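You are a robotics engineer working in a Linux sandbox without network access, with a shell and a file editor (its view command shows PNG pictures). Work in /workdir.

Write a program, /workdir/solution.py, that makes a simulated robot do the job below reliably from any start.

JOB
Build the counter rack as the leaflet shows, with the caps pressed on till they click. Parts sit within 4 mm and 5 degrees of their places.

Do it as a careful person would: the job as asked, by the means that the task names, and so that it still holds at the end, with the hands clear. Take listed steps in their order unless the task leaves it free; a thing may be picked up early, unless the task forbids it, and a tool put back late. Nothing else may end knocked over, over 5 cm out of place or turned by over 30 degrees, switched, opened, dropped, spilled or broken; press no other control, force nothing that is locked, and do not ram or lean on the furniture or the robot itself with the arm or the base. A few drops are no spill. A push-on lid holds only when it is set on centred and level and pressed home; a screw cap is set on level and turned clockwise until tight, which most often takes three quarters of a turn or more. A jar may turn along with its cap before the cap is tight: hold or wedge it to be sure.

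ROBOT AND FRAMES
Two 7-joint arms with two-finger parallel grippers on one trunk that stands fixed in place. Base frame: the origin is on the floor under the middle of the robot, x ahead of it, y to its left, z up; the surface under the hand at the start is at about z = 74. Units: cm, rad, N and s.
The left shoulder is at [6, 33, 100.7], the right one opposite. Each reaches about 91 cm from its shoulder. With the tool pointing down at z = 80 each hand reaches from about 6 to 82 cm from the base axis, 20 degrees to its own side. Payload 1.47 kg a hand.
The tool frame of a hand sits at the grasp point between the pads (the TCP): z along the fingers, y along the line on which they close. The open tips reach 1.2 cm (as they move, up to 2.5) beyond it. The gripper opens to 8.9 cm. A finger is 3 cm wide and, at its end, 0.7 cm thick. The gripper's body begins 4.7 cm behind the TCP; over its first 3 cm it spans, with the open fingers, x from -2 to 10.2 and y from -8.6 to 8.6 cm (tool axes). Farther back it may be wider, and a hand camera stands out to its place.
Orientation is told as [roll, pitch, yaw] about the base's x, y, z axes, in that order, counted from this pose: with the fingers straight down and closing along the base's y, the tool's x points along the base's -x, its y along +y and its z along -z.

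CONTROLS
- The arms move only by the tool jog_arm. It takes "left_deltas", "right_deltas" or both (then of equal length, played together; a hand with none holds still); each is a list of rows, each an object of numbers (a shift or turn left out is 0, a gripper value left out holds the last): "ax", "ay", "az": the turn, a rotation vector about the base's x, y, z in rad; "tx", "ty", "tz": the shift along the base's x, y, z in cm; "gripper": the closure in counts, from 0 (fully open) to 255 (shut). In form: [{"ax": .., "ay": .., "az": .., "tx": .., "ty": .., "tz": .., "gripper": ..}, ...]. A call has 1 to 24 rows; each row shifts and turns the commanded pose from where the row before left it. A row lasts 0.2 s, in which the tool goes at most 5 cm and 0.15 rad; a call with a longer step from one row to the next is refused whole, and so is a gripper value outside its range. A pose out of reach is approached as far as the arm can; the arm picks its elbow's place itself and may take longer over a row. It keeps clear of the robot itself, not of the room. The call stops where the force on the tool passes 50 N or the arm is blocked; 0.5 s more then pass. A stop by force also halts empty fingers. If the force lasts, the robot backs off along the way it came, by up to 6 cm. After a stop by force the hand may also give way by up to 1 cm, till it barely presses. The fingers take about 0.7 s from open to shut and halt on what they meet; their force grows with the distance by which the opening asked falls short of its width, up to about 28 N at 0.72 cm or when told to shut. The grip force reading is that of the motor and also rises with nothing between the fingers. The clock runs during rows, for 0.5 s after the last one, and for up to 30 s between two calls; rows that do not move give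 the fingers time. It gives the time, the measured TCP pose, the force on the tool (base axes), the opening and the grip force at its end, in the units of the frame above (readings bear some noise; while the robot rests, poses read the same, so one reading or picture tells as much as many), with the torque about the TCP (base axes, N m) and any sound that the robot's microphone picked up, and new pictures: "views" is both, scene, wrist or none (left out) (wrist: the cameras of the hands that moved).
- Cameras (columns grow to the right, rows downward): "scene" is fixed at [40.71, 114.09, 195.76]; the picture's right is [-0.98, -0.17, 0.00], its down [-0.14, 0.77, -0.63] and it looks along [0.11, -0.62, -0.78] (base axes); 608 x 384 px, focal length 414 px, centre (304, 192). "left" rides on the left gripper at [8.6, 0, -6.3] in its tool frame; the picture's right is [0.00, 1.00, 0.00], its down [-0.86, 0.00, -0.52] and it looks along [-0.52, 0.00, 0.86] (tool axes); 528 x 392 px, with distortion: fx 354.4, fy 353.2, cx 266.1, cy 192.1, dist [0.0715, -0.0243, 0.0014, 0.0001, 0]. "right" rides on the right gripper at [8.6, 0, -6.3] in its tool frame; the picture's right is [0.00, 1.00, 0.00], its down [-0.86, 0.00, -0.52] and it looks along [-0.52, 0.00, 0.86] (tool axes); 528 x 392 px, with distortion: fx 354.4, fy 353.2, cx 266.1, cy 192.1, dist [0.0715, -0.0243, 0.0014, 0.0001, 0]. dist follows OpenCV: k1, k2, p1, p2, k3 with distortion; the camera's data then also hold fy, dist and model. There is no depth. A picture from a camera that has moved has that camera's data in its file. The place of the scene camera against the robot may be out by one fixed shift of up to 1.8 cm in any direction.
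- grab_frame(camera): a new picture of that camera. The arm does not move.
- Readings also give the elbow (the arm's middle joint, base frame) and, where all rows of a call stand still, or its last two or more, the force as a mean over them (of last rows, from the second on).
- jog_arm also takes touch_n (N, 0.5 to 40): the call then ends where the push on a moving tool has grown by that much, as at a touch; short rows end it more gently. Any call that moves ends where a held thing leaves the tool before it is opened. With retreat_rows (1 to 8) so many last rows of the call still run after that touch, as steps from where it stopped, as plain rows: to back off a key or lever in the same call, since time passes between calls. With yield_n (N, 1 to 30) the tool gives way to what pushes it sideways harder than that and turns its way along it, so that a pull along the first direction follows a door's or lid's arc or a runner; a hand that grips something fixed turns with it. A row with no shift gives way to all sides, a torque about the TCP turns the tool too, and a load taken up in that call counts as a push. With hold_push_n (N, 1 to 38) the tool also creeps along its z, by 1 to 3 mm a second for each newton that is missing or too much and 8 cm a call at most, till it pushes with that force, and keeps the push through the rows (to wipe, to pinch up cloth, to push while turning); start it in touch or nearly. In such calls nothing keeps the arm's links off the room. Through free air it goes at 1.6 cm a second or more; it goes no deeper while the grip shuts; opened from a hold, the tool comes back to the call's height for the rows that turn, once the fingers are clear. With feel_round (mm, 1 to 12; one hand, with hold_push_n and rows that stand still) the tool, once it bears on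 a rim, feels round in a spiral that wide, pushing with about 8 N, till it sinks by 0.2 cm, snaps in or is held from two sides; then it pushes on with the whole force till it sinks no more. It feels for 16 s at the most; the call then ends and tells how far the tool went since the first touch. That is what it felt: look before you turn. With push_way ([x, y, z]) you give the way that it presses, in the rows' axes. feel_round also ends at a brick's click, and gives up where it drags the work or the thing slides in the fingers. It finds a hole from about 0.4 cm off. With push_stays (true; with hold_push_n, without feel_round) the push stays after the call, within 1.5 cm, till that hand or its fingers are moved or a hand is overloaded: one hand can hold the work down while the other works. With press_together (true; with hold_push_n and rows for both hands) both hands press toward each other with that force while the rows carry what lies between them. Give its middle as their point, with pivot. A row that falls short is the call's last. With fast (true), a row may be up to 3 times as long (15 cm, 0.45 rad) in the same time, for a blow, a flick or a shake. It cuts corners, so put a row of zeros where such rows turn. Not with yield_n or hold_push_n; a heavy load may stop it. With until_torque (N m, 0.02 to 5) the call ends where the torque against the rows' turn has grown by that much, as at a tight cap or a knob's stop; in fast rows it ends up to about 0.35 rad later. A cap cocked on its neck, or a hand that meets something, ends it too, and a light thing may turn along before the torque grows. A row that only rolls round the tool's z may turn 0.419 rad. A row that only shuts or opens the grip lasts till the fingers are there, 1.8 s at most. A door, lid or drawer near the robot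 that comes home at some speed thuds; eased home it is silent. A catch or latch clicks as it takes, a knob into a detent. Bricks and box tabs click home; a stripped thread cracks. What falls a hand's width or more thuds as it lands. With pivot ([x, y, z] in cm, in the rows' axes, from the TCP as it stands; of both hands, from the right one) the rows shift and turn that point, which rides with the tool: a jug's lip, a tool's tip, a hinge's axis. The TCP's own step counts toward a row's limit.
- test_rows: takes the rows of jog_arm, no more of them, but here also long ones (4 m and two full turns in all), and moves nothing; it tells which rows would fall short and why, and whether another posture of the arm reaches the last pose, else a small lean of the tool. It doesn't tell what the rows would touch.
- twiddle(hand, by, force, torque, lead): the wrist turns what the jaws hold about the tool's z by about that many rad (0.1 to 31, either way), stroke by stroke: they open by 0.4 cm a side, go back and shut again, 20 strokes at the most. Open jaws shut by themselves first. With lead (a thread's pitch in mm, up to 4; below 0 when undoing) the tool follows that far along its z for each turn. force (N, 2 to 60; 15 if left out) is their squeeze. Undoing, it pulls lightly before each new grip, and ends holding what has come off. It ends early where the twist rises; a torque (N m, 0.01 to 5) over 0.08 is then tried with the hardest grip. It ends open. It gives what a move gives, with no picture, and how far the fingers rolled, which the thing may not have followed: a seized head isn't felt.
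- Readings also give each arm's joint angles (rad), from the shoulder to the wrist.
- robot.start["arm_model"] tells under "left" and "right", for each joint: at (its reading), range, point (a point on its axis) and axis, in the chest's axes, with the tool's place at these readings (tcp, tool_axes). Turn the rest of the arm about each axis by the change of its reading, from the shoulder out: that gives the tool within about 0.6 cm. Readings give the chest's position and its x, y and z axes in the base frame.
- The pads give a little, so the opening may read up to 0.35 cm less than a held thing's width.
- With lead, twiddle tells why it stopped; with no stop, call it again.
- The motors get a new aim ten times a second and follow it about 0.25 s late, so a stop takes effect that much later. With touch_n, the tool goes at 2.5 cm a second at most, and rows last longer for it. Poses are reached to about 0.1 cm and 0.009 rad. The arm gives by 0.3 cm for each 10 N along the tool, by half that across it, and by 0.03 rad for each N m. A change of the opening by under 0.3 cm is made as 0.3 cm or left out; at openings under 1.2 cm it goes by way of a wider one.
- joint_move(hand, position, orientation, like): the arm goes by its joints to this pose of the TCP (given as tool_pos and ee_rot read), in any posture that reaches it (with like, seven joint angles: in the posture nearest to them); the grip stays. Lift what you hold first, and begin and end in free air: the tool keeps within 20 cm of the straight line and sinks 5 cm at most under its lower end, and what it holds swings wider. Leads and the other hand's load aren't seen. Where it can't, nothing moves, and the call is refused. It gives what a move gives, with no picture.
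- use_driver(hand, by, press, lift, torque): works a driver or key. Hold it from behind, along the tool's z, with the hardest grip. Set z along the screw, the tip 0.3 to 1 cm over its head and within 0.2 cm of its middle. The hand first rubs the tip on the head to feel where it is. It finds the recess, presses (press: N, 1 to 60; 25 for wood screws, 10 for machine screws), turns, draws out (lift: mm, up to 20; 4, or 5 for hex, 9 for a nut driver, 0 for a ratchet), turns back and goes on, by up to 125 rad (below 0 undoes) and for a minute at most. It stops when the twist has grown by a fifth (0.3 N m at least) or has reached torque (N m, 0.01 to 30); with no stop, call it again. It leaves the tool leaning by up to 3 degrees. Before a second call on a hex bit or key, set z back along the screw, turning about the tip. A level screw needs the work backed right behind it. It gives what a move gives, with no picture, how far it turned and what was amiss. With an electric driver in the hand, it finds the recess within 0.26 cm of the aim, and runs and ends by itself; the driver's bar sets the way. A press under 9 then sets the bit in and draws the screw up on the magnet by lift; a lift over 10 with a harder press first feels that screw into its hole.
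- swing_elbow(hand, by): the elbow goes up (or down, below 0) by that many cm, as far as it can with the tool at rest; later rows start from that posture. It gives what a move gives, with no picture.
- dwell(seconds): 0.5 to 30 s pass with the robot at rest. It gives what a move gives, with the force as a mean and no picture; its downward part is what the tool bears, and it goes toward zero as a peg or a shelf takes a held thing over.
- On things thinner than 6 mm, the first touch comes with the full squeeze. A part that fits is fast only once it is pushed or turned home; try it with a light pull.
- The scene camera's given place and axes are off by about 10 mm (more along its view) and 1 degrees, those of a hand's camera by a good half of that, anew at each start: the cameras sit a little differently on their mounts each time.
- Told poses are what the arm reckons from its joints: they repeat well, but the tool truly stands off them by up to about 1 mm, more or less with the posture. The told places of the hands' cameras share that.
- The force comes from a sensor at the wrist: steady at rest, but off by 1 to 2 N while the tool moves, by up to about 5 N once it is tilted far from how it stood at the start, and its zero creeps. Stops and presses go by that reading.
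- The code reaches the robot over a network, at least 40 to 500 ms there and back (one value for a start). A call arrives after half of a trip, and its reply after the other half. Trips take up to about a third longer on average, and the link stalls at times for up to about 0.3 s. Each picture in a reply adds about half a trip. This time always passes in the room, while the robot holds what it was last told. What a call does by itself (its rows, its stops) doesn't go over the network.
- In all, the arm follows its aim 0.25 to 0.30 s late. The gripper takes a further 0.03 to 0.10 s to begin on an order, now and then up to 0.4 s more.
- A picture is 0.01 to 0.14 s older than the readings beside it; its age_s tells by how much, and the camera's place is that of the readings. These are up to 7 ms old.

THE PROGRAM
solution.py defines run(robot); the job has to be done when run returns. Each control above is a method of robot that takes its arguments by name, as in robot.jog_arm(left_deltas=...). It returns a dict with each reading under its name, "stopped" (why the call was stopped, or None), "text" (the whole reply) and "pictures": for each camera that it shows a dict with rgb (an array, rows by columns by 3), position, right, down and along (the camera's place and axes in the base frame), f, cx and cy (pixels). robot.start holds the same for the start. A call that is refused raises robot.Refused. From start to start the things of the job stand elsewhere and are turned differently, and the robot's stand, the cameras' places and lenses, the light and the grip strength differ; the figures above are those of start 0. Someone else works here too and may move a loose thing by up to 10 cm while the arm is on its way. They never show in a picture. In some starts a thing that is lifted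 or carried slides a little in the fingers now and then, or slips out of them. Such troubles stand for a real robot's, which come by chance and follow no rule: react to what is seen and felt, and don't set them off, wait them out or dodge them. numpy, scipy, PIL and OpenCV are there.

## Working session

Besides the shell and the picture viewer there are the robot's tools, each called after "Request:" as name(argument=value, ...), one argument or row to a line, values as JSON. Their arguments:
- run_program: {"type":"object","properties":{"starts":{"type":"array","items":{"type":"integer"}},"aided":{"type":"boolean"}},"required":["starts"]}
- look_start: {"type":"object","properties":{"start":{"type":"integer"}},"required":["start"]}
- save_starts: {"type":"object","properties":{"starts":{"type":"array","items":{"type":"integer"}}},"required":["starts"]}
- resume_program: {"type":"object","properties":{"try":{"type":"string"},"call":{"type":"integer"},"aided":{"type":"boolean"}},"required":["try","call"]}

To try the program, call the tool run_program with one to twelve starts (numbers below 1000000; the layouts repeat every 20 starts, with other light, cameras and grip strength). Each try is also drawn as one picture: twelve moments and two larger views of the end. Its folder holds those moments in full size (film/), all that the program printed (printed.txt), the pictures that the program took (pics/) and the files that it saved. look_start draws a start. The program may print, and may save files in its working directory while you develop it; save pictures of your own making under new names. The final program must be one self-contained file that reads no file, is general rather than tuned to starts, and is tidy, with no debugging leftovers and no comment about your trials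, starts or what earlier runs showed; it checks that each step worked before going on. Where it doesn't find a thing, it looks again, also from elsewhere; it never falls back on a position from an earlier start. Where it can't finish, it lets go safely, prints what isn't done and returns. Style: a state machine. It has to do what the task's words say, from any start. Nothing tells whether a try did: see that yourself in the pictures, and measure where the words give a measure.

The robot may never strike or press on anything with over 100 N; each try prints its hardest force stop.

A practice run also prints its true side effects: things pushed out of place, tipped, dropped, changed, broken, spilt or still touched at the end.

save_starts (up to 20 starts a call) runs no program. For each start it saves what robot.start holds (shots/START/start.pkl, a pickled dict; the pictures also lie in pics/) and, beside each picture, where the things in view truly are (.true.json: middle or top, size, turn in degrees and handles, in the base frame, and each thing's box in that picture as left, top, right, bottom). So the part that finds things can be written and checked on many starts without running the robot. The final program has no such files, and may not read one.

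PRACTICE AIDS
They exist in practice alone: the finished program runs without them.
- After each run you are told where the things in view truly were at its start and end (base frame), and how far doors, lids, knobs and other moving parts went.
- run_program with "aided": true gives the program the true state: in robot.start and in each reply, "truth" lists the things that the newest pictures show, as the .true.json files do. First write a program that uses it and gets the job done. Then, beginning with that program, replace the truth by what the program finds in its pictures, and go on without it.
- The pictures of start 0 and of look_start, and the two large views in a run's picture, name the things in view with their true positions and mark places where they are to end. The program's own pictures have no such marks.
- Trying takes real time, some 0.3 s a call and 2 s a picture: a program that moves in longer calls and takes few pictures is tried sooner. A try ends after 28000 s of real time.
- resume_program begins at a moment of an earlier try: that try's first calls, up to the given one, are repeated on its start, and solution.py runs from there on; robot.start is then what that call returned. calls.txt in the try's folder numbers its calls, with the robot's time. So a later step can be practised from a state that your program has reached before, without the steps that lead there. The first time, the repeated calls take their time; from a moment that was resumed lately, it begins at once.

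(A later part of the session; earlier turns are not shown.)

```bash
cd /workdir && grep -a "!!\|stock\|pick \|nudge\|faint\|GIVE\|SURVEY" runs/028_start119/log.txt | sed -e 's/  */ /g' | cut -c1-230 | tail -75
```

```text
[194 377s] pick left beam [44.44 -3.52 75.1 ] cost 6.0 at [-2.75 0. 2.16] z [-0.5 0. -0.87] y [0. 1. 0.] 1.4
[259 490s] pick right beam [ 66.12 -31.71 75.1 ] cost 3.5 at [-0.65 0. 2.41] z [ 0.26 -0. -0.97] y [-0. -1. -0.] 1.4
[315 591s] pick right deck [ 73.45 -48.15 75.4 ] cost 3.4 at [-0.37 7.05 4.32] z [ 0.17 -0. -0.98] y [-0. -1. -0.] 0.3
[365 675s] faint beam [72.55 5.21 81.34] [351, 364] sup 0.00 n 0 
[389 708s] faint beam [72.59 5.19 81.34] [370, 388] sup 0.00 n 0 
[395 722s] pick right beam [ 70.75 -24.1 75.1 ] cost 4.7 at [-2.23 0. 1.77] z [-0.71 0. -0.71] y [0. 1. 0.] 1.4
[437 800s] pick right beam [83.01 -5.14 75.1 ] cost 7.5 at [-5.77 0. 1.77] z [ 0.71 -0. -0.71] y [-0. -1. -0.] 1.4
[446 819s] !! PICK the beam slipped out of the fingers sup 0.87 n 86
[446 819s] SURVEY cpu 102
[494 887s] stock [456, 494] b[83. -5.2 75.1][ 0. -0. -1.]
[494 887s] pick right beam [83. -5.2 75.1] cost 8.5 at [-9.77 0. -1.77] z [0.71 0. 0.71] y [0. 1. 0.] 1.4
[603 1062s] pick left deck [69.25 31.18 75.4 ] cost 3.2 at [ 0. -7.05 4.35] z [-0. 0. -1.] y [0. 1. 0.] 0.3
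[612 1080s] !! INSERT the deck slipped out of the fingers sup 0.71 n 102
[612 1080s] SURVEY cpu 128
[653 1140s] faint holder [64.3 48.38 75.5 ] [620, 622, 624, 626, 628, 630, 632, 634, 639, 643, 646, 648, 650, 653] sup 0.13 n 624 GONE
[653 1140s] stock [620, 653] d[64.5 44.3 75.4]
[653 1140s] !! SURVEY not yet found: holder sup 0.38 n 524
[653 1140s] SURVEY cpu 136
[688 1201s] stock [659, 688]
[688 1201s] !! SURVEY not yet found: holder sup 0.38 n 524
[688 1201s] SURVEY cpu 142
[721 1252s] stock [694, 721]
[721 1252s] pick left deck [64.55 44.31 75.4 ] cost 5.8 at [ 2. -7.05 4.35] z [-0. 0. -1.] y [0. 1. 0.] 0.3
[729 1269s] !! PICK the deck is no longer where it was sup 0.21 n 101
[729 1269s] SURVEY cpu 148
[772 1330s] stock [742, 772] d[64.6 44.3 75.4]
[772 1330s] !! SURVEY not yet found: holder sup 0.38 n 598
[772 1330s] SURVEY cpu 156
[806 1391s] stock [779, 806]
[806 1391s] !! SURVEY not yet found: holder sup 0.38 n 598
[806 1391s] SURVEY cpu 162
[835 1442s] faint deck [64.63 44.31 75.4 ] [811, 814, 816, 818, 820, 822, 824, 826, 828, 830, 832, 835] sup 0.33 n 460 
[835 1442s] stock [811, 835]
[835 1442s] pick left deck [64.63 44.31 75.4 ] cost 4.9 at [0. 7.05 4. ] z [-0. 0. -1.] y [0. 1. 0.] 0.3
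[838 1454s] !! PICK the deck is no longer where it was sup 0.21 n 61
[838 1454s] SURVEY cpu 169
[882 1511s] stock [844, 882] d[64.6 44.4 76.1]
[882 1511s] !! SURVEY not yet found: holder sup 0.41 n 545
[882 1511s] SURVEY cpu 175
[911 1559s] stock [889, 911]
[911 1559s] !! SURVEY not yet found: holder sup 0.41 n 545
[911 1559s] SURVEY cpu 181
[942 1605s] stock [915, 942]
[942 1605s] pick left deck [64.52 44.27 77.02] cost 5.6 at [-1.27 7.05 4.22] z [-0.34 0. -0.94] y [0. 1. 0.] 0.3
[959 1640s] faint beam [72.71 5.24 91.75] [955, 958] sup 0.07 n 1 
[966 1652s] faint beam [72.71 5.25 91.77] [961, 965] sup 0.07 n 1 
[979 1670s] faint beam [72.67 5.25 91.77] [970, 978] sup 0.00 n 0 
[1015 1721s] pick left cap [50.47 20.58 74.9 ] cost 3.2 at [0. 0.56 3.11] z [-0. -0.26 -0.97] y [-1. -0. -0.] 2.7
[1025 1741s] !! INSERT the cap slipped out of the fingers sup 0.71 n 26
[1025 1741s] SURVEY cpu 204
[1070 1802s] stock [1032, 1070] h[64.4 48.4 75.5] c[51.8 21.5 74.9][-0. 0. -1.]
[1070 1802s] pick left cap [52.34 2.2 74.9 ] cost 3.4 at [-1.09 0. 2.89] z [ 0.5 -0. -0.87] y [-0. -1. -0.] 2.7
[1098 1857s] faint plinth [66.23 5.2 75.9 ] [1087, 1097] sup 0.00 n 0 
[1106 1869s] faint plinth [66.21 5.17 75.9 ] [1102, 1105] sup 0.21 n 6 
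[1125 1903s] pick right cap [ 37.35 -21.77 74.9 ] cost 3.8 at [0. 1.09 2.89] z [-0. -0.5 -0.87] y [-1. -0. -0.] 2.7
[1148 1940s] faint plinth [66.09 5.2 75.9 ] [1143, 1147] sup 0.00 n 0 
[1163 1966s] pick right cap [ 44.81 -28.61 74.9 ] cost 3.4 at [-1.09 0. 2.89] z [ 0.5 -0. -0.87] y [-0. -1. -0.] 2.7
[1223 2080s] pick left cap [51.76 21.49 74.9 ] cost 30.1 at [-0.56 0. -1.11] z [0.26 0. 0.97] y [-0. -1. -0.] 2.7
[1248 2123s] pick left cap [50.88 27.4 74.9 ] cost 29.9 at [ 0. -0. -1.18] z [0. 0. 1.] y [-1. -0. -0.] 2.7
[1275 2174s] pick left cap [41.34 26.16 74.9 ] cost 29.8 at [ 0. -0.56 -1.11] z [0. 0.26 0.97] y [-1. -0. -0.] 2.7
[1301 2221s] pick left cap [39.21 32.24 74.9 ] cost 29.5 at [ 0. 0.56 -1.11] z [ 0. -0.26 0.97] y [1. 0. 0.] 2.7
[1327 2268s] pick left cap [39.12 31.36 74.9 ] cost 29.5 at [ 0.56 0. -1.11] z [-0.26 0. 0.97] y [-0. -1. -0.] 2.7
[1357 2319s] pick left cap [39.72 34.28 74.9 ] cost 29.6 at [ 0. 0.56 -1.11] z [ 0. -0.26 0.97] y [1. 0. 0.] 2.7
[1385 2368s] pick left cap [42.18 31.85 74.9 ] cost 29.5 at [ 0. -0.56 -1.11] z [0. 0.26 0.97] y [-1. -0. -0.] 2.7
[1410 2413s] pick left cap [37.65 31.63 74.9 ] cost 29.6 at [ 0. -0.56 -1.11] z [0. 0.26 0.97] y [-1. -0. -0.] 2.7
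[1437 2460s] pick left cap [36.23 21.36 74.9 ] cost 29.6 at [-0.56 0. -1.11] z [0.26 0. 0.97] y [0. 1. 0.] 2.7
[1479 2525s] pick left cap [39.27 21.9 74.9 ] cost 29.5 at [ 0. -0.56 -1.11] z [0. 0.26 0.97] y [-1. -0. -0.] 2.7
[1512 2581s] pick left cap [39.03 19.84 74.9 ] cost 29.5 at [ 0. 0.56 -1.11] z [ 0. -0.26 0.97] y [1. 0. 0.] 2.7
[1537 2627s] pick left cap [41.81 27.71 74.9 ] cost 29.5 at [ 0. 0.56 -1.11] z [ 0. -0.26 0.97] y [1. 0. 0.] 2.7
[1560 2667s] pick left cap [43.22 30.46 74.9 ] cost 29.5 at [ 0.56 0. -1.11] z [-0.26 0. 0.97] y [-0. -1. -0.] 2.7
[1584 2714s] pick left cap [41.56 24.96 74.9 ] cost 29.5 at [ 0. -0.56 -1.11] z [0. 0.26 0.97] y [-1. -0. -0.] 2.7
[1609 2763s] pick left cap [41.02 37.97 74.9 ] cost 29.5 at [ 0. -0.56 -1.11] z [0. 0.26 0.97] y [-1. -0. -0.] 2.7
[1633 2807s] pick left cap [41.25 33.87 74.9 ] cost 29.6 at [ 0.56 0. -1.11] z [-0.26 0. 0.97] y [-0. -1. -0.] 2.7
[1675 2874s] pick left cap [38.71 13.04 74.9 ] cost 29.6 at [-0.56 0. -1.11] z [0.26 0. 0.97] y [0. 1. 0.] 2.7
[1707 2921s] GIVE_UP cpu 292
```

View /workdir/runs/028_start119/film.png

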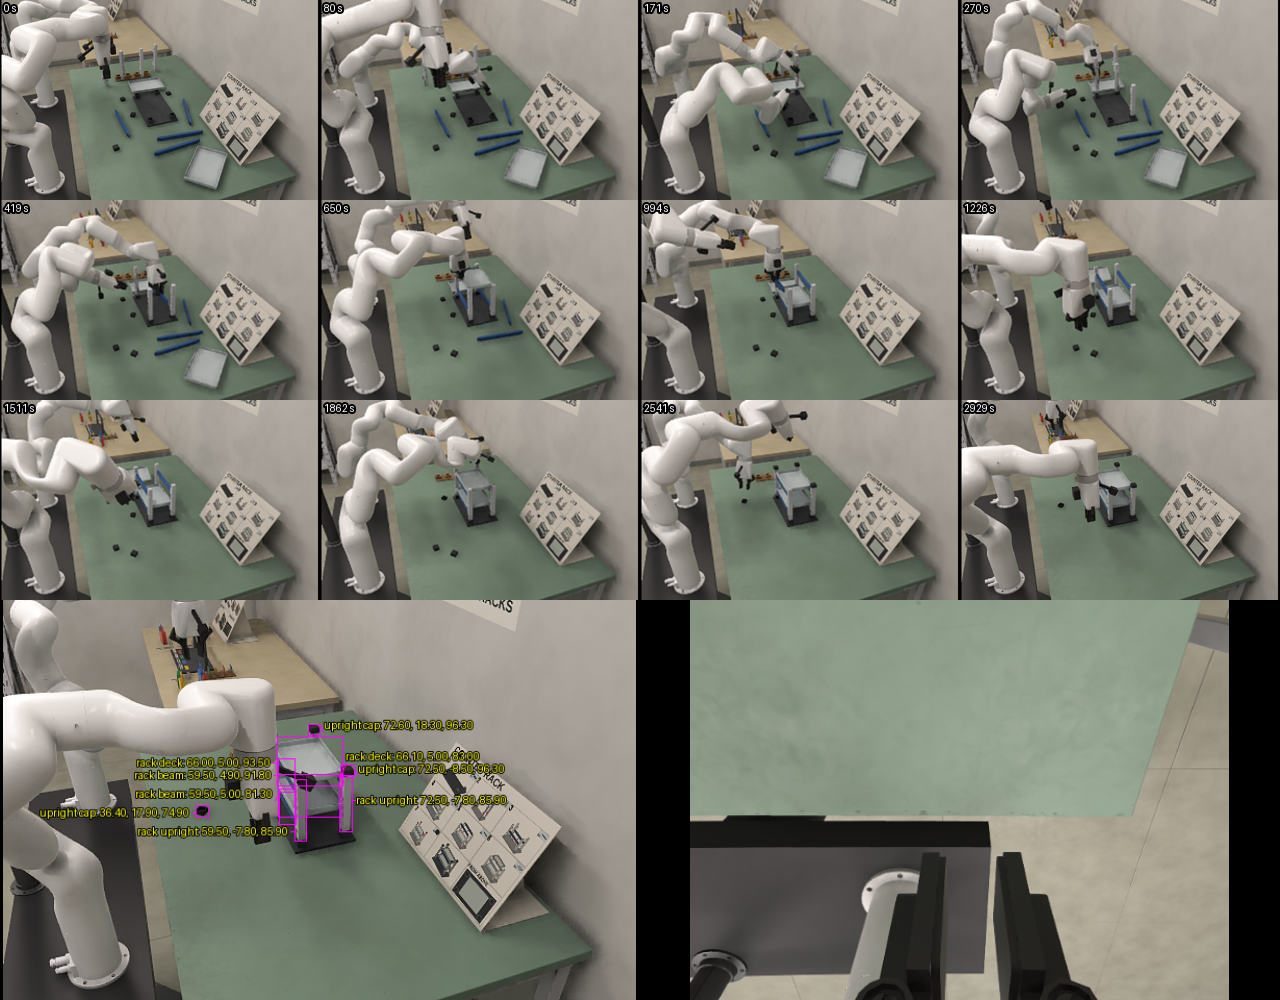

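```bash
cd /workdir && cat dev/src/62_grasps.py dev/src/64_places.py dev/src/66_routes.py
```

```text
# --------------------------------------------------------------------------------------
# Grasps, as tool poses in the part's frame
# --------------------------------------------------------------------------------------

Grasps = namedtuple("Grasps", "tools widths costs askew")
FINGER_ROOM = 1.1
HAND_BALLS = np.array([(0, 0, 0.5, 3.0), (0, 3.5, -4.5, 3.4), (0, -3.5, -4.5, 3.4), (0, 0, -10.5, 5.8),
                       (0, 0, -17, 5.8), (9.2, 0, -8.5, 3.6), (0, 0, -26, 8.5)])


def backed(tools, distance):
    """The tool poses, drawn back along their fingers."""
    return shifted(tools, -distance * tools[..., :3, 2])


def pinches(shape, centres, closing, width, depths, cost=0.0, askew=False, angles=range(0, 360, 15)):
    """Grasps that close along one line round the centres, with the tips so deep beyond them."""
    first = -Z if abs(closing[2]) < 0.5 else Y
    tools, costs = [], []
    for centre, depth, angle, sign in itertools.product(np.array(centres, float), depths, angles, (1, -1)):
        approach = math.cos(angle * DEG) * first + math.sin(angle * DEG) * cross(closing, first)
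        tools.append(pose(centre + approach * (depth - tip_reach(width)), axes_from(approach, sign * closing)))
        costs.append(cost + 0.1 * norm(centre - shape.middle) + 0.8 * (max(depths) - depth))
    tools, hand, part = np.array(tools), hand_solid(width + 0.4, width + FINGER_ROOM), solid(pose(), shape.hull)
    free = np.min([body_gaps(backed(tools, distance), hand, part) for distance in (0, 2, 4)], 0) > 0.15
    return Grasps(tools[free], np.full(free.sum(), width), np.array(costs)[free], np.full(free.sum(), askew))


def corner_pinches(shape, centres, width, depths):
    """Grasps on a square part that are turned against its faces, for where the arm can do no better."""
    return [pinches(shape, centres, heading((quarter + angle) * DEG),
                    round(width * math.sqrt(2) * math.cos((45 - abs(angle)) * DEG), 2), depths,
                    cost=1.0 + abs(angle) / 15, askew=True, angles=range(-90, 91, 15))
            for quarter in (0, 90) for angle in (-30, -15, 15, 30, 45)]


@cache
def grasps_of(shape):
    """All grasps on a shape. Those that are askew serve only to set it down elsewhere."""
    if shape is UPRIGHT:
        along = [(0, 0, z) for z in (2.5, 6.3, 9.8, 11.5, 13.2, 16.5, 20.2)]
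        groups = [pinches(shape, along, closing, POST, (0.55, 1.5)) for closing in (X, Y)]
        groups += corner_pinches(shape, [(0, 0, 11.5), (0, 0, 20.2)], POST, (1.8,))
    elif shape is BEAM:
        along = [(x, 0, 0) for x in range(-8, 9, 2)]
        angles = [side + tilt for side in (0, 180) for tilt in range(-60, 61, 15)]
        groups = [pinches(shape, along, Y, 1.4, (0.0, 0.75), angles=angles),
                  pinches(shape, along, Y, 1.4, (-0.35,), cost=3.0, angles=range(-30, 31, 15)),
                  pinches(shape, along, Z, 2.2, (0.35, 0.9), cost=0.8, angles=angles)]
    elif shape is DECK:
        angles, depths = range(-60, 61, 10), (0.3, 0.65, 0.95)
        groups = [pinches(shape, [(x, y, 2.2) for x in (-4, -2, 0, 2, 4) for y in (-7.05, 7.05)], Y, 0.3, depths, angles=angles),
                  pinches(shape, [(x, y, 2.2) for x in (-10.65, 10.65) for y in (-2, 0, 2)], X, 0.3, depths, 3.0, angles=angles)]
        groups = [group._replace(costs=group.costs + 0.3 * np.abs(dot(group.tools[:, :2, 3], cross(group.tools[:, :3, 1], Z)[:, :2])))
                  for group in groups]
        for side, (x, y) in ((0, (0, -7.2)), (90, (10.8, 0)), (180, (0, 7.2)), (270, (-10.8, 0))):
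            edge = [(x + step * (not x), y + step * (not y), (RIB + DECK_TOP) / 2) for step in (-3, 0, 3)]
            groups.append(pinches(shape, edge, Z, DECK_TOP - RIB, (0.7, 1.2), 4.0, True, range(side - 45, side + 46, 15)))
    else:
        centre = [(0, 0, 1.0)]
        groups = [pinches(shape, centre, closing, CAP_WIDTH, (-0.1, 0.3, 0.7)) for closing in (X, Y)]
        groups += corner_pinches(shape, centre, CAP_WIDTH, (0.3, 0.7))
    return Grasps(*(np.concatenate(column) for column in zip(*groups)))


@cache
def twins_of(shape):
    """For each turn that leaves the shape as it is, which grasp each grasp turns into."""
    tools = grasps_of(shape).tools
    return np.array([cdist((symmetry @ tools).reshape(-1, 16), tools.reshape(-1, 16)).argmin(1) for symmetry in shape.symmetry])


def crowding(first, second, least_gap=0.2):
    """Cost of having one hand at each of the first tool poses and the other at each of the second."""
    one, two = (HAND_BALLS[:, :3] @ np.swapaxes(tools[:, :3, :3], 1, 2) + tools[:, None, :3, 3] for tools in (first, second))
    gaps = np.full((len(first), len(second)), FAR)
    for a, b in np.ndindex(len(HAND_BALLS), len(HAND_BALLS)):
        np.minimum(gaps, cdist(one[:, a], two[:, b]) - HAND_BALLS[a, 3] - HAND_BALLS[b, 3], out=gaps)
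    spread = ramp(cdist(one[:, -1], two[:, -1]), 20.0, 42.0)
    return np.where(gaps > least_gap, 0.25 * (FAR - gaps) + 2.0 * (1 - spread), np.inf).astype(np.float32)


@cache
def crowding_of(shape):
    """Crowding for all pairs of grasps, with room to spare for a part that will not sit just as planned."""
    return crowding(grasps_of(shape).tools, grasps_of(shape).tools, 0.7)
# --------------------------------------------------------------------------------------
# The places of the parts in the rack, and the way into each
# --------------------------------------------------------------------------------------

RACK_TOP = TABLE + PLATE + POST_HEIGHT
RACK_ROOM = np.array([span(29, 15, (PLATE, 35))])
Step = namedtuple("Step", "frame look", defaults=(False,))


def level_frame(position, along):
    return pose(position, turn(yaw_of(along) * Z))


def raised(frame, height):
    return shifted(frame, height * Z)


class Place:
    """Where a part belongs. Its goal follows from where the things that bear it really are.

    The way in is a list of the part's frames that ends right over the goal. The hand leaves by
    drawing back along its fingers and then, where it would stand among the uprights, by rising.
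    """

    shape, drops, draw_back, rise_to = None, (0.0,), 8.0, 0.0

    def __init__(self, name, bearers):
        self.name, self.bearers, self.part = name, bearers, None

    @property
    def frame(self):
        return self.part.frame if self.part else self.goal()

    def fill(self, part):
        self.part, part.done, part.frame = part, True, self.goal()

    def vacate(self):
        self.part.done, self.part = False, None

    def goal(self):
        raise NotImplementedError

    def way_in(self, goal):
        raise NotImplementedError

    def key_points(self):
        """Points of the part at which it has to fit, in its own frame."""
        return self.shape.corners

    def confined(self, frame):
        """The part's frame as it is seen, held to what the place allows."""
        return frame

    def misfit(self, frame, aim):
        return norm(apply(frame, self.key_points()) - apply(aim, self.key_points())).max()


class Base(Place):
    shape = PLINTH


class Socket(Place):
    shape = UPRIGHT

    def __init__(self, name, base, x, y):
        super().__init__(name, [base])
        self.seat = level_frame((x, y, PLATE), -x * X)

    def goal(self):
        return self.bearers[0].frame @ self.seat

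    def way_in(self, goal):
        return [Step(raised(goal, 9.5)), Step(raised(goal, 6.0), look=True)]

    def key_points(self):
        return np.array([(0, 0, 0.0), (0, 0, 8.0), (2.0, 0, 4.0)])


class Pockets(Place):
    """A beam has only 2 mm of play between its uprights, so it is swung in between them end by end."""

    shape, drops, draw_back, rise_to = BEAM, (0.0, 0.4, 0.8, 1.2), 4.0, RACK_TOP + 5.0

    def __init__(self, name, sockets, floor):
        super().__init__(name, sockets)
        self.floor = floor

    def goal(self):
        a, b = (apply(socket.frame, (POST / 2, 0, self.floor + TONGUE_DROP)) for socket in self.bearers)
        return level_frame((a + b) / 2, b - a)

    def way_in(self, goal):
        along, over = goal[:3, 0], raised(goal, POCKET_DEPTH + 0.8)
        side = -np.sign(goal[0, 1])
        aside = side * goal[:3, 1]
        swung = turned(over, -side * 6.5 * DEG * Z, apply(over, 12.4 * X))
        beside = shifted(swung, 2.6 * aside - 0.6 * along)
        return [Step(raised(beside, RACK_TOP + 4.0 - beside[2, 3])), Step(beside, look=True),
                Step(shifted(swung, -0.6 * along)), Step(shifted(swung, 0.22 * along)),
                Step(shifted(over, 0.22 * along)), Step(over)]

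    def key_points(self):
        return np.array([(-12.0, 0, 0), (12.0, 0, 0)])

    def confined(self, frame):
        """Between its uprights, the beam's ends are hard to see, but it cannot be off along its length."""
        goal = self.goal()
        along, aside, over = apply(inverse(goal), frame[:3, 3])
        return shifted(frame, (np.clip(along, -0.15, 0.15) - along) * goal[:3, 0]) if abs(aside) < 1.0 and over < 5.0 else frame


class Shelf(Place):
    shape, draw_back, rise_to = DECK, 4.0, RACK_TOP + 5.0

    def __init__(self, name, beams, sockets):
        super().__init__(name, [*beams, *sockets])

    def goal(self):
        beams, posts = (np.array([place.frame for place in group]) for group in (self.bearers[:2], self.bearers[2:]))
        along = unit(beams[0, :3, 0] + np.sign(beams[0, :3, 0] @ beams[1, :3, 0]) * beams[1, :3, 0])
        centre = beams[:, :3, 3].mean(0) + (BEAM_TOP - RIB) * Z
        between_posts = (posts[:, :3, 3] + posts[:, :3, 2] * (centre[2] - posts[:, 2:3, 3])).mean(0)
        return level_frame(centre + along * ((between_posts - centre) @ along), along)

    def way_in(self, goal):
        over_pockets = TABLE + PLATE + POCKET_FLOORS[1] + POCKET_DEPTH + 0.2 - goal[2, 3]
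        last = [Step(raised(goal, 1.6), look=True)] if over_pockets > 3 else []
        return [Step(raised(goal, RACK_TOP + 4.5 - goal[2, 3]), look=True), Step(raised(goal, over_pockets), look=True), *last]

    def key_points(self):
        return np.array([(x, y, RIB) for x in (-10.5, 10.5) for y in (-6.0, 6.0)])


class PostTop(Place):
    shape, draw_back, clicked, presses = CAP, 7.0, False, 0

    def vacate(self):
        super().vacate()
        self.clicked, self.presses = False, 0

    def goal(self):
        return self.bearers[0].frame @ pose((POST_HEIGHT - CAP_DEPTH) * Z)

    def way_in(self, goal):
        return [Step(raised(goal, 6.0)), Step(raised(goal, CAP_DEPTH + 0.8), look=True)]


class Spot(Place):
    """A free spot on the table."""

    drops = (0.0, 0.3, 0.6, 1.0)

    def __init__(self, shape, frame):
        super().__init__("table", [])
        self.shape, self.rest = shape, frame

    def fill(self, part):
        part.frame = self.rest

    def goal(self):
        return self.rest

    def way_in(self, goal):
        return [Step(raised(goal, 6.0), look=True), Step(raised(goal, 1.5))]


def rack_places(plinth):
    """The places in the order of the leaflet's steps. Within a step the far side comes first."""
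    base = Base("plinth", [])
    base.part = plinth
    far, left = np.sign(plinth.frame[0, 1]), np.sign(plinth.frame[1, 0])
    rows = {name: [Socket(f"{name} {end} upright", base, 13.5 * left * x, 6.5 * far * y) for end, x in (("left", 1), ("right", -1))]
            for name, y in (("far", 1), ("near", -1))}
    sockets = [*rows["far"], *rows["near"]]
    places = list(sockets)
    for level, floor in zip(("lower", "upper"), POCKET_FLOORS):
        beams = [Pockets(f"{level} {name} beam", row, floor) for name, row in rows.items()]
        places += [*beams, Shelf(f"{level} deck", beams, sockets)]
    return places + [PostTop(f"cap of the {socket.name}", [socket]) for socket in sockets]
# --------------------------------------------------------------------------------------
# Choosing arms and grasps
# --------------------------------------------------------------------------------------

LEAST_GAP, HOVER, LIFT = 0.22, 8.0, 4.5
HANDOVER_COST, SET_DOWN_COST = 4.0, 25.0


def sweep(paths, anchor):
    """The poses along the paths, at most 3 cm apart, beginning with the anchor."""
    yield paths[:, anchor]
    for a, b in itertools.pairwise(paths.swapaxes(0, 1)):
        shift = b[:, :3, 3] - a[:, :3, 3]
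        count = math.ceil(norm(shift).max() / 3.0)
        for k in range(count):
            yield shifted(a, shift * k / count)
    yield paths[:, -1]


def judge(arm, space, paths, widths, anchor, daring=0.0):
    """Cost and first posture for each path of the hand, with fingers set for things of these widths.

    At a high cost, the hand may come closer to things than it should by as much as daring.
    """
    kinematics = arm.kinematics
    wrists = backed(paths[:, anchor], -kinematics.wrist_in_tool[2])[:, :3, 3]
    reach = kinematics.upper + kinematics.fore + norm(kinematics.wrist_in_tool[:2])
    gaps = np.where(norm(wrists - kinematics.shoulder) < reach, FAR, -FAR)
    for width in np.unique(widths[gaps > 0]):
        hand, group = hand_solid(width, width + FINGER_ROOM), np.nonzero((widths == width) & (gaps > 0))[0]
        for tools in sweep(paths[group], anchor):
            alive = gaps[group] > LEAST_GAP - daring
            apart = np.where(table_gaps(tools[alive], hand) > LEAST_GAP, FAR, -FAR)
            apart[apart > 0] = body_gaps(tools[alive][apart > 0], hand, space.things)
            gaps[group[alive]] = np.minimum(gaps[group[alive]], apart)
    costs, joints = reach_along(space, paths, hand_solid(4.0), arm.joints, gaps > LEAST_GAP - daring, anchor)
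    return Reach(costs + 1.5 * (1 - ramp(gaps, LEAST_GAP, 1.5)) + 60 * np.maximum(LEAST_GAP - gaps, 0), joints)


def picking(arm, space, part, tools, widths, daring):
    """Cost and first posture for taking the part with each grasp; space does not hold the part."""
    at = part.frame @ tools
    lifted = body_gaps(np.array([raised(part.frame, h) for h in (0.0, 1.5, 3.0, LIFT)]), solid(pose(), part.shape.hull), space.things)
    blocked = np.inf if lifted.min() < min(0.0, lifted[0]) - 0.3 else 0.0
    costs, joints = judge(arm, space, np.stack([backed(at, HOVER), at, raised(at, LIFT)], 1), widths, 1, daring)
    return Reach(costs + blocked, joints)


def least_drops(space, place, goals, tools, widths):
    """How far over its seat the part has to be let go, for the fingers to keep off what is below."""
    gaps, seated = np.zeros((len(place.drops), len(tools))), goals @ tools
    for (k, drop), width in itertools.product(enumerate(place.drops if len(place.drops) > 1 else ()), np.unique(widths)):
        gaps[k, widths == width] = space.hand_gaps(raised(seated[widths == width], drop), hand_solid(width, width + FINGER_ROOM))
    return np.array(place.drops)[np.argmax(gaps >= np.minimum(LEAST_GAP + 0.1, gaps[-1] - 0.02), 0)]


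def way_out(place, seated):
    """The hand's poses after it has let go."""
    back = backed(seated, place.draw_back)
    return [back, shifted(back, np.maximum(place.rise_to - back[..., 2:3, 3], 0.0) * Z)]


def placing(arm, space, place, goals, tools, widths):
    """Cost and first posture for bringing the part to each goal with the grasp that goes with it."""
    ways = np.array([[step.frame for step in place.way_in(goal)] for goal in goals.reshape(-1, 4, 4)]) @ tools[:, None]
    drops = least_drops(space, place, goals, tools, widths)
    seated = shifted(goals @ tools, drops[:, None] * Z)
    paths = np.concatenate([ways, np.stack([seated, *way_out(place, seated)], 1)], 1)
    costs, joints = judge(arm, space, paths, widths, ways.shape[1])
    return Reach(costs + 1.5 * drops, joints)


def passed_on(crowded, costs):
    """For each giver's grasp, the cost of going on by way of each taker's grasp."""
    return HANDOVER_COST + crowded + costs.astype(np.float32)


def onward_costs(cell, place):
    """For each arm and grasp, the cost of getting from there into the place, by up to two handovers."""
    shape, grasps, loads = place.shape, grasps_of(place.shape), [arm.load for arm in cell.arms]
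    direct = {}
    for arm in cell.arms:
        square, costs = ~grasps.askew, np.full(len(grasps.tools), np.inf)
        costs[square] = placing(arm, cell.space(arm, loads, postures=()), place, place.goal(),
                                grasps.tools[square], grasps.widths[square]).costs
        direct[arm] = costs[twins_of(shape)].min(0)
    onward = direct
    for _ in range(2 if shape in (UPRIGHT, BEAM) else 0):
        onward = {arm: np.minimum(direct[arm], passed_on(crowding_of(shape), taking_costs(shape, onward[arm.other])).min(1))
                  for arm in cell.arms}
    return onward


def taking_costs(shape, onward):
    grasps = grasps_of(shape)
    return np.where(grasps.askew, np.inf, grasps.costs + onward)


def set_down_costs(shape):
    """Cost of going on by way of the table; it is least for grasps from the part's upper side."""
    tools = grasps_of(shape).tools
    underneath = (shape is DECK) & (table_gaps(raised(tools, TABLE), hand_solid(1.5)) < LEAST_GAP)
    return SET_DOWN_COST + 2.0 * (1 + tools[:, 2, 2]) * (shape is not UPRIGHT) + 6.0 * underneath


Pick = namedtuple("Pick", "cost arm part tool width joints")


def best_pick(cell, part, onward=None, without=(), extra=(), unrest=0.0):
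    """The cheapest way to take up a part, counting what has to follow. Unrest makes the choice freer and bolder."""
    grasps, picks, daring = grasps_of(part.shape), [], min(0.15 * unrest, 0.6)
    usable = ~grasps.askew | (part.frame[2, 2] > 0.99) | (part.shape is DECK)
    for arm in cell.arms:
        costs, joints = np.full(len(usable), np.inf), np.zeros((len(usable), 7))
        space = cell.space(arm, [part, *without], extra, postures=())
        costs[usable], joints[usable] = picking(arm, space, part, grasps.tools[usable], grasps.widths[usable], daring)
        costs += grasps.costs + np.minimum(set_down_costs(part.shape), onward[arm] if onward else np.inf)
        best = np.argmin(costs + unrest * cell.random.random(len(costs)))
        picks.append(Pick(costs[best], arm, part, grasps.tools[best], grasps.widths[best], joints[best]))
    return min(picks, key=lambda pick: pick.cost)


def obstructions(cell, part, others):
    """Those of the other parts that have to go before this one can be taken up, and the room that this will need."""
    pick = best_pick(cell, part, None, others)
    if not np.isfinite(pick.cost):
        return [], []
    for other in sorted(others, key=lambda other: -norm(other.centre - part.centre)):
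        fewer = [each for each in others if each is not other]
        if np.isfinite((without_it := best_pick(cell, part, None, fewer)).cost):
            others, pick = fewer, without_it
    frames = pick.arm.kinematics.frames(np.array(postures_along(pick.arm, pick.joints, [part.frame @ pick.tool])))
    return others, [solid(tool, hand_boxes(FULL_OPENING)) for tool in frames[2]] + [
        solid(pose(), link_cubes(balls, 1.1)) for balls in link_balls(*frames)]


def plan_meeting(giver, tool, width):
    """Postures in which the giver shows its load and the other hand hovers before this grasp on it."""
    cell, taker, part = giver.cell, giver.other, giver.load
    own = inverse(giver.grip)
    rotations = Rotation.random(2500, cell.random).as_matrix()
    across = unit(rotations @ (backed(own, 24.0) - backed(tool, 24.0))[:3, 3]) * giver.side
    forward = rotations @ (own[:3, 2] + tool[:3, 2])
    rotations = rotations[(across[:, 1] > 0.6) & (forward[:, 0] > -0.3) & (forward[:, 2] < 0.5)]
    centres = cell.random.uniform((42, -14, 88), (58, 14, 114), (len(rotations), 3))
    frames = pose(centres - rotations @ part.shape.middle, rotations)
    spaces = [cell.space(arm, [part], postures=()) for arm in (giver, taker)]
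    frames = frames[spaces[0].hand_gaps(frames, solid(pose(), part.shape.hull)) > 3.0]
    if not len(frames):
        return None
    paths = (np.stack([frames @ own, backed(frames @ own, HOVER)], 1), np.stack([backed(frames @ tool, HOVER), frames @ tool], 1))
    giving = judge(giver, spaces[0], paths[0], np.full(len(frames), giver.opening + 2.0), 0)
    taking = judge(taker, spaces[1], paths[1], np.full(len(frames), width + 2.0), 1)
    costs = giving.costs + taking.costs + 0.04 * (frames[:, :3, :3] @ part.shape.middle + frames[:, :3, 3])[:, 2]
    for k in np.argsort(costs)[:min(20, np.isfinite(costs).sum())]:
        giver_ends, taker_ends = (np.vstack([reach.joints[k], arm.kinematics.follow(reach.joints[k], path[k, 1:], 4)[0]])
                                  for arm, reach, path in zip((giver, taker), (giving, taking), paths))
        if cell.space(taker, [part], postures=giver_ends).gaps(taker_ends, hand_solid(width + 2.0)).min() > 0.8:
            return giving.joints[k], taking.joints[k]
    return None


Plan = namedtuple("Plan", "cost joints symmetry drop")


def plan_placing(arm, places):
    """For each of these places of one kind, the best way to put the load there with the grip as it is."""
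    place, symmetry = places[0], np.array(arm.load.shape.symmetry)
    space = arm.cell.space(arm, postures=())
    goals = np.repeat([place.goal() for place in places], len(symmetry), 0)
    tools = np.tile(symmetry @ inverse(arm.grip), (len(places), 1, 1))
    widths = np.full(len(tools), arm.opening)
    reach, drops = placing(arm, space, place, goals, tools, widths), least_drops(space, place, goals, tools, widths)
    best = reach.costs.reshape(len(places), -1).argmin(1)
    return [Plan(reach.costs[k], reach.joints[k], symmetry[choice], drops[k])
            for choice, k in zip(best, best + len(symmetry) * np.arange(len(places)))]


Handover = namedtuple("Handover", "cost tool width postures")


def plan_handover(giver, onward, limit, unrest):
    """The best handover that costs less than the limit, or None."""
    shape, grasps = giver.load.shape, grasps_of(giver.load.shape)
    costs = passed_on(crowding(inverse(giver.grip)[None], grasps.tools)[0], taking_costs(shape, onward[giver.other]))
    costs = costs + unrest * giver.cell.random.random(len(costs))
    for k in np.argsort(costs)[:12]:
        postures = costs[k] < limit and plan_meeting(giver, grasps.tools[k], grasps.widths[k])
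        if postures:
            return Handover(costs[k], grasps.tools[k], grasps.widths[k], postures)
    return None


TIP_CORNER, TIP_RADIUS = np.array([0.9, 0.0, 1.82]), 0.6
Press = namedtuple("Press", "cost arm offset joints")


def finger_tip_poses():
    """Tool poses that bear on the origin with shut finger tips, flat or leaning on one corner, and their costs."""
    leans, yaws = np.array(list(itertools.product((0, -25, 25, -45, 45, -65, 65), range(0, 360, 15)))).T
    rotations = turn(np.outer(yaws * DEG, Z)) @ turn(np.outer(leans * DEG, Y)) @ TOOL_DOWN
    corners = TIP_CORNER * np.stack([-np.sign(leans), *np.ones((2, len(leans)))], 1)
    return pose(TIP_RADIUS * Z - np.einsum("nij,nj->ni", rotations, corners), rotations), 0.12 * np.abs(leans)


def plan_press(cell, cap, unrest):
    """The best way to bear on the middle of a cap."""
    tips, lean_costs = finger_tip_poses()
    offsets, presses = raised(tips, CAP_HEIGHT), []
    over = raised(shifted(offsets, cap.frame[:3, 3]), 1.2)
    for arm in cell.arms:
        costs, joints = judge(arm, cell.space(arm, [cap], postures=()), np.stack([backed(over, 5.0), over], 1), np.zeros(len(over)), 1)
        costs = costs + lean_costs + 2 * unrest * cell.random.random(len(costs))
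        best = np.argmin(costs)
        presses.append(Press(costs[best], arm, offsets[best], joints[best]))
    return min(presses, key=lambda press: press.cost)


RESTS = {UPRIGHT: [np.eye(3), *quarter_turns((X, [1, 3]), (Y, [3]))], BEAM: [np.eye(3), *quarter_turns((X, [1, 3, 2]))],
         DECK: [np.eye(3), *quarter_turns((X, [0.25, -0.25, 0.5, -0.5]), (Y, [0.25, -0.25, 0.5, -0.5]))],
         CAP: [np.eye(3), *quarter_turns((X, [1, 2]))]}


def plan_set_down(arm, rack=(), onward=None, reserved=()):
    """A free spot for the load, outside the reserved room, from which it is easily taken up again once the rack stands.

    A deck that cannot be laid flat is set down aslant, on one edge.
    """
    cell, shape, abreast, options = arm.cell, arm.load.shape, arm.cell.rack[0].centre[1], []
    things = merged([cell.space(arm, extra=rack, postures=()).things, *reserved])
    for number, rest in enumerate(RESTS[shape]):
        places = cell.random.uniform((36, abreast - 52, 0, -math.pi), (62, abreast + 52, 0, math.pi), (1500, 4))
        frames = pose(places[:, :3], turn(np.outer(places[:, 3], Z))) @ shape.resting(pose(-rest @ shape.middle, rest), TABLE)
        gaps = body_gaps(frames, solid(pose(), grown(shape.hull, 1.5)), things)
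        inland = (frames[:, 0, :3] @ shape.corners.T).min(1) + frames[:, 0, 3] > 34
        chosen = np.argsort(-gaps - cell.random.random(len(gaps)))
        chosen = chosen[inland[chosen] & (gaps[chosen] > 0)][:80]
        if not len(chosen) or shape is DECK and any(np.isfinite(option[0]) for option in options):
            continue
        spots = [Spot(shape, frame) for frame in frames[chosen]]
        plans = plan_placing(arm, spots)
        costs = np.array([plan.cost for plan in plans]) + 0.5 * (FAR - gaps[chosen])
        for k in np.argsort(costs)[:min(3, np.isfinite(costs).sum())]:
            again = best_pick(cell, Part(shape, spots[k].rest), onward, [arm.load], rack).cost
            options.append((costs[k] + again + (3.0 if number and not onward else 0.0), spots[k], plans[k]))
    cost, spot, plan = min(options, key=lambda option: option[0], default=(np.inf, None, None))
    if not np.isfinite(cost):
        raise Setback(f"there is no spot to set the {shape.name} down")
    return spot, plan
```

```bash
cd /workdir && dev/sl 028_start119 1220 1305 200 "move " | head -60; cat dev/src/30_parts.py | sed -n 1,172p
```

```text
1220 jog L [0 0 -2.] -> [59.63 18.49 99.77] F [-.7 -.5 1.5] op .0 STOP stopped in row 2 (left hand) 
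1221 jog L push24 -> [59.88 18.36 99.63] F [-1.7 .7 24.3] op .0 heard: snap
1222 jog L [-.28 .17 1.21 0 .02 0] -> [59.43 18.59 99.62] F [-.3 -1.1 5.5] op .0 
1223 jog L [.28 .22 6.2 0 -.01 0] -> [59.62 18.93 105.56] F [-.8 -.5 .4] op .0 
1223 pick left cap [51.76 21.49 74.9] cost 30.1 at [-.56 0 -1.11] z [.26 0 .97] y [0 -1. 0] 2.7
1226 jog L G74 -> [49.53 20.06 84.61] F [-.9 -.3 .7] op 6.32 
1227 loose cap [-.04 -.18 0] [0 0 -.1] sup .81 n 30 
1228 jog L [.66 .27 -3.09] -> [50.15 20.32 81.59] F [-.9 -.3 .5] op 6.32 
1229 jog L [1.05 .66 -4.64] -> [51.19 21.02 76.89] F [-.7 -.3 .4] op 6.32 
1230 jog L G255 -> [51.15 21.05 76.86] F [-.8 -.3 .5] op 2.72 
1231 jog L [0 0 4.5] -> [51.21 21.04 81.39] F [-.8 -.4 .4] op 2.72 
1231 put left table [51.11 27.58 75.8] cost .8 drop .3 z [.17 .19 -.97]
1236 jog R G212 -> [47.27 8.73 90.69] F [.4 -.1 .9] op 1.52 
1242 load [1237, 1241] 1242 [.06 .22 .01] [-.1 .1 0] sup .60 n 24
1242 work [.12 .33 -.1] [-.7 .6 -.1] 
1243 jog L [-.11 -.28 .07 .01 -.01 0] -> [50.52 26.88 82.96] F [-.9 -.4 .4] op 2.72 
1244 jog L [0 0 -4.5] -> [50.55 26.91 78.42] F [-.9 -.3 .4] op 2.72 
1245 jog L [0 0 -1.2] -> [50.51 26.84 77.25] F [-.7 -.2 .4] op 2.72 
1245 settle True height .02 -> .02 to end [.02 .06 -.02] [.3 0 .3]
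1246 jog L G145 -> [50.5 26.87 77.23] F [-.9 -.3 .4] op 3.83 
1247 jog L [-1.45 -1.64 7.69] -> [49.04 25.24 84.88] F [-1.1 -.4 .3] op 3.83 
1248 loose cap [-.23 -.19 0] [0 0 1.] sup .71 n 29 
1248 pick left cap [50.88 27.4 74.9] cost 29.9 at [0 0 -1.18] z [0 0 1.] y [-1. 0 0] 2.7
1253 jog L G74 -> [50.88 27.43 85.03] F [-.7 -.4 .3] op 6.36 
1254 loose cap [-.05 -.03 0] [0 0 -.4] sup .62 n 29 
1255 jog L [-.05 -.03 -3.2 0 0 -.01] -> [50.81 27.31 81.73] F [-.9 -.4 .4] op 6.36 
1256 jog L [0 0 -4.8] -> [50.84 27.39 76.99] F [-.7 -.4 .3] op 6.36 
1257 jog L G255 -> [50.83 27.39 76.99] F [-.8 -.4 .5] op 2.72 
1258 jog L [0 0 4.5] -> [50.84 27.33 81.49] F [-.7 -.6 .3] op 2.72 
1258 put left table [41.76 26.64 75.8] cost .3 drop .0 z [0 0 -1.]
1269 load [1262, 1268] 1269 [.42 .6 -.14] [-.1 .1 0] sup .51 n 32
1269 work [.42 .6 -.1] [.1 -.1 0] 
1270 jog L [-.4 -.59 .08] -> [41.34 26.16 83.06] F [-.8 -.3 .5] op 2.72 
1271 jog L [0 0 -4.5] -> [41.38 26.05 78.6] F [-.7 -.5 .5] op 2.72 
1272 jog L [0 0 -1.8] -> [41.36 26.12 76.99] F [-.8 -.4 .8] op 2.72 STOP stopped in row 6 (left hand) 
1272 settle True height -.09 -> -.09 to end [0 -.04 .09] [0 0 -.1]
1273 jog L G145 -> [41.35 26.12 76.99] F [-.9 -.4 .5] op 3.83 
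1274 jog L [.03 .01 8.] -> [41.35 26.06 85.01] F [-.6 -.4 .4] op 3.83 
1275 loose cap [-.42 -.49 0] [0 0 -.3] sup .62 n 29 
1275 pick left cap [41.34 26.16 74.9] cost 29.8 at [0 -.56 -1.11] z [0 .26 .97] y [-1. 0 0] 2.7
1281 jog L G74 -> [43.2 28.09 84.63] F [-.7 -.7 .5] op 6.32 
1282 loose cap [.02 .04 0] [0 0 .3] sup .45 n 29 
1283 jog L [-.56 -.55 -3.09] -> [42.57 27.47 81.59] F [-1. -.6 .3] op 6.32 
1284 jog L [-.86 -.9 -4.64] -> [41.75 26.6 76.86] F [-.8 -.5 .5] op 6.32 
1285 jog L G255 -> [41.76 26.61 76.87] F [-.8 -.4 .3] op 2.68 
1286 jog L [0 0 4.5] -> [41.75 26.59 81.38] F [-.9 -.6 .4] op 2.68 
1286 put left table [39.38 32.38 75.8] cost .7 drop .3 z [-.14 -.21 -.97]
1295 load [1290, 1294] 1295 [.15 .31 .16] [-.1 .1 0] sup .63 n 33
1295 work [.14 .31 .02] [-.2 .3 -.1] 
1296 jog L [-.14 -.31 -.06 .01 -.01 0] -> [39.59 32.56 82.85] F [-.8 -.7 .2] op 2.68 
1297 jog L [0 0 -4.5] -> [39.52 32.5 78.28] F [-.6 -.7 .5] op 2.68 
1298 jog L [0 0 -1.2] -> [39.54 32.54 77.09] F [-.7 -.5 .4] op 2.68 
1298 settle True height -.02 -> -.02 to end [.02 .01 .02] [-.1 -.1 -.1]
1299 jog L G147 -> [39.53 32.55 77.1] F [-.8 -.6 .4] op 3.76 
1300 jog L [1.12 1.66 7.75] -> [40.68 34.27 84.9] F [-.7 -.5 .4] op 3.76 
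1301 loose cap [-.17 -.14 0] [0 0 .1] sup .52 n 30 
1301 pick left cap [39.21 32.24 74.9] cost 29.5 at [0 .56 -1.11] z [0 -.26 .97] y [1. 0 0] 2.7
# --------------------------------------------------------------------------------------
# The parts, as unions of boxes
# --------------------------------------------------------------------------------------

TABLE = 74.0
BLUE, DARK, WOOD, LIGHT, COOL = range(5)
CORNERS = np.array(list(itertools.product((-1.0, 1.0), repeat=3)))


def span(x, y, z):
    """A box from its extent along each axis: a (low, high) pair, or a width about zero."""
    return [(-v / 2, v / 2) if np.isscalar(v) else (min(v), max(v)) for v in (x, y, z)]


def walls(outer, inner, z, centre=(0.0, 0.0)):
    """Four boxes round a rectangular opening."""
    (ox, oy), (ix, iy) = np.broadcast_to(outer, 2) / 2, np.broadcast_to(inner, 2) / 2
    boxes = [span((s * ix, s * ox), 2 * oy, z) for s in (-1, 1)] + [span(2 * ix, (s * iy, s * oy), z) for s in (-1, 1)]
    return list(np.array(boxes) + np.array([*centre, 0.0])[:, None])


def box_corners(boxes):
    return boxes.mean(2)[:, None] + CORNERS * np.diff(boxes)[:, None, :, 0] / 2


def box_edges(box):
    """Points along each edge, the normals of its two faces and, for points meant for near views alone, their spacing."""
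    for axis, sides in itertools.product(range(3), np.ndindex(2, 2)):
        length = box[axis, 1] - box[axis, 0]
        if length > 0.45:
            count = 3 * int(np.clip(round(2.2 * math.sqrt(length) + 0.3 * length), 2, 18))
            line, faces = np.empty((count, 3)), np.zeros((2, 3))
            line[:, axis] = box[axis, 0] + length * (np.arange(count) + 0.5) / count
            for k, side in enumerate(sides):
                other = (axis + 1 + k) % 3
                line[:, other], faces[k, other] = box[other, side], 2 * side - 1
            yield line, faces, np.where(np.arange(count) % 3 == 1, np.inf, length / count)


def quarter_turns(*axes_and_counts):
    """Rotations by so many quarter turns about each axis."""
    return [turn(axis * count * math.pi / 2) for axis, counts in axes_and_counts for count in counts]


class Shape:
    """Boxes to look at, coarser boxes to keep clear of, and sample points on the edges.

    Turns in symmetry leave the shape as it is; turns in alike leave it much the same to look at.
    """

    def __init__(self, name, colour, boxes, hull=None, bevel=0.0, slots=(), hollow=None, symmetry=(), alike=()):
        self.name, self.colour, self.bevel = name, colour, bevel
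        self.boxes = np.array(boxes, float)
        self.hull = self.boxes if hull is None else np.array(hull, float)
        self.bounds = np.stack([self.boxes[:, :, 0].min(0), self.boxes[:, :, 1].max(0)], -1)
        self.middle = Z * self.bounds[2].mean()
        self.corners = box_corners(self.hull).reshape(-1, 3)
        self.symmetry, self.alike = ([pose(self.middle - rotation @ self.middle, rotation) for rotation in (np.eye(3), *turns)]
                                     for turns in (symmetry, alike))
        samples = [*self.edge_samples(), *self.crease_samples(hollow), *self.slot_samples(slots)]
        self.points, self.normals, self.owner, self.spacing = (np.array(column) for column in zip(*samples))
        self.printed = self.owner < 0
        self.tangents = cross(self.normals[:, 0], self.normals[:, 1])

    def contains(self, points):
        inside = (points[:, None] > self.boxes[..., 0]) & (points[:, None] < self.boxes[..., 1])
        return inside.all(2).any(1)

    def edge_samples(self):
        """Points on the outward edges of the union, with the normals of the two faces there."""
        for number, box in enumerate(self.boxes):
            for line, faces, spacings in box_edges(box):
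                probes = [faces[0] + faces[1], faces[0] - faces[1], faces[1] - faces[0]]
                for k in np.nonzero(~np.any([self.contains(line + 0.02 * probe) for probe in probes], 0))[0]:
                    yield line[k], faces, number, spacings[k]

    @staticmethod
    def crease_samples(hollow):
        """Points on the inward edges of a hollow that is open at the top."""
        for line, faces, spacings in box_edges(np.array(hollow)) if hollow else ():
            if faces[:, 2].max() < 1:
                yield from ((point, -faces, 0, spacing) for point, spacing in zip(line, spacings))

    def resting(self, frame, height):
        """The frame, raised or lowered until the shape's lowest corner is at the height."""
        return shifted(frame, Z * (height - apply(frame, self.corners)[:, 2].min()))

    @staticmethod
    def slot_samples(slots):
        """Points round the dark slots, with the face's normal and the way out of the slot."""
        for centre, way in itertools.product(slots, (X, -X, Z, -Z)):
            yield centre + way * (0.2, 0, 0.5), np.array([Y * np.sign(centre[1]), way]), -1, np.inf


HALF_TURNS = quarter_turns((Z, [2]))

PLATE, SOCKET_TOP = 1.2, 3.8
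SOCKETS = [(x, y) for x in (-13.5, 13.5) for y in (-6.5, 6.5)]
PLINTH = Shape(
    "plinth", DARK,
    [span(32, 18, (0, PLATE))]
    + [b for s in SOCKETS for b in walls(2.9, 2.1, (PLATE, 3.55), s) + walls(2.9, 2.5, (3.55, SOCKET_TOP), s)],
    hull=[span(32, 18, (0, PLATE))] + [span((x - 1.45, x + 1.45), (y - 1.45, y + 1.45), (PLATE, SOCKET_TOP))
                                       for x, y in SOCKETS],
    bevel=0.04, symmetry=HALF_TURNS)

POST, POST_HEIGHT = 2.0, 21.5
POCKET_FLOORS, POCKET_DEPTH = (5.1, 15.6), 2.8
UPRIGHT = Shape(
    "upright", LIGHT,
    [span(POST, POST, (0, POST_HEIGHT - 0.15)), span(1.7, 1.7, (POST_HEIGHT - 0.15, POST_HEIGHT))]
    + [span((1, 2.4), 0.86, (z - 0.5, z)) for z in POCKET_FLOORS]
    + [span((1, 2.4), (s * 0.43, s * 0.84), (z - 0.5, z + 2.55)) for z in POCKET_FLOORS for s in (-1, 1)]
    + [span((1, 2.2), (s * 0.68, s * 0.84), (z + 2.55, z + POCKET_DEPTH)) for z in POCKET_FLOORS for s in (-1, 1)],
    hull=[span(POST, POST, (0, POST_HEIGHT))] + [span((1, 2.4), 1.7, (z - 0.5, z + POCKET_DEPTH)) for z in POCKET_FLOORS],
    slots=[np.array([x, y, 4.6 + 2.7 * k]) for x in (-0.37, 0.37) for y in (-1, 1) for k in range(6)],
    alike=quarter_turns((Z, [1, 2, 3]), (X, [2]), (Y, [2]), (unit(X + Y), [2]), (unit(X - Y), [2])))

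TONGUE_DROP, BEAM_TOP = 0.9, 1.1
BEAM = Shape(
    "beam", BLUE,
    [span(21.95, 1.4, 2 * BEAM_TOP)] + [span((s * 10.975, s * 12.4), 0.8, (-TONGUE_DROP, BEAM_TOP)) for s in (-1, 1)],
    bevel=0.04, symmetry=HALF_TURNS, alike=quarter_turns((X, [1, 2, 3])))

RIB, DECK_TOP = 0.7, 2.8
DECK = Shape(
    "deck", COOL,
    [span(21.6, 14.4, (RIB, RIB + 0.3))] + walls((21.6, 14.4), (21.0, 13.8), (RIB + 0.3, DECK_TOP))
    + [span(20, (s * 5.25, s * 5.65), (0, RIB)) for s in (-1, 1)],
    hollow=span(21.0, 13.8, (RIB + 0.3, DECK_TOP)), bevel=0.12, symmetry=HALF_TURNS)
DECK_FLIP = pose((RIB + DECK_TOP) * Z, turn(math.pi * X))

CAP_WIDTH, CAP_HEIGHT, CAP_DEPTH = 2.7, 1.8, 1.3
CAP = Shape(
    "cap", DARK,
    [span(CAP_WIDTH, CAP_WIDTH, (CAP_DEPTH, CAP_HEIGHT))] + walls(CAP_WIDTH, 2.1, (0, CAP_DEPTH)),
    hull=[span(CAP_WIDTH, CAP_WIDTH, (0, CAP_HEIGHT))], bevel=0.08,
    symmetry=quarter_turns((Z, [1, 2, 3])), alike=quarter_turns((X, [1, 2, 3]), (Y, [1, 3])))
CAP_FLIP = pose(CAP_HEIGHT * Z, turn(math.pi * X))

HOLDER_CUPS = (-9.6, -3.2, 3.2, 9.6)
HOLDER = Shape(
    "holder", WOOD,
    [span(25, 7, (0, 0.7))] + [b for x in HOLDER_CUPS for b in walls(3.8, 2.3, (0.7, 3), (x, 0))],
    hull=[span(25, 7, (0, 0.7))] + [span((x - 1.9, x + 1.9), 3.8, (0.7, 3)) for x in HOLDER_CUPS], symmetry=HALF_TURNS)

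LEAFLET_LEAN = turn(-54 * DEG * Y)
LEAFLET = Shape(
    "leaflet", LIGHT, [span(12, 42, 0.3)],
    hull=[span((-6, 27), 42.4, 0.3), span((1, 9), 42.4, (-8, 0)), span((9, 27), 42.4, (-12, 0))])

BAR = Shape("bar", LIGHT, [span(POST, POST, (0, POST_HEIGHT))])


class Part:
    """A thing in the room, where it is believed to be."""

    def __init__(self, shape, frame, done=False):
        self.shape, self.frame, self.done = shape, frame, done

    @property
    def level(self):
        """Whether it rests squarely on the table."""
        return np.abs(self.frame[2, :3]).max() > 0.99999 and abs(apply(self.frame, self.shape.corners)[:, 2].min() - TABLE) < 0.01

    @property
    def centre(self):
        return apply(self.frame, self.shape.middle)

    @property
    def blocker(self):
        return self.frame, self.shape.hull
```

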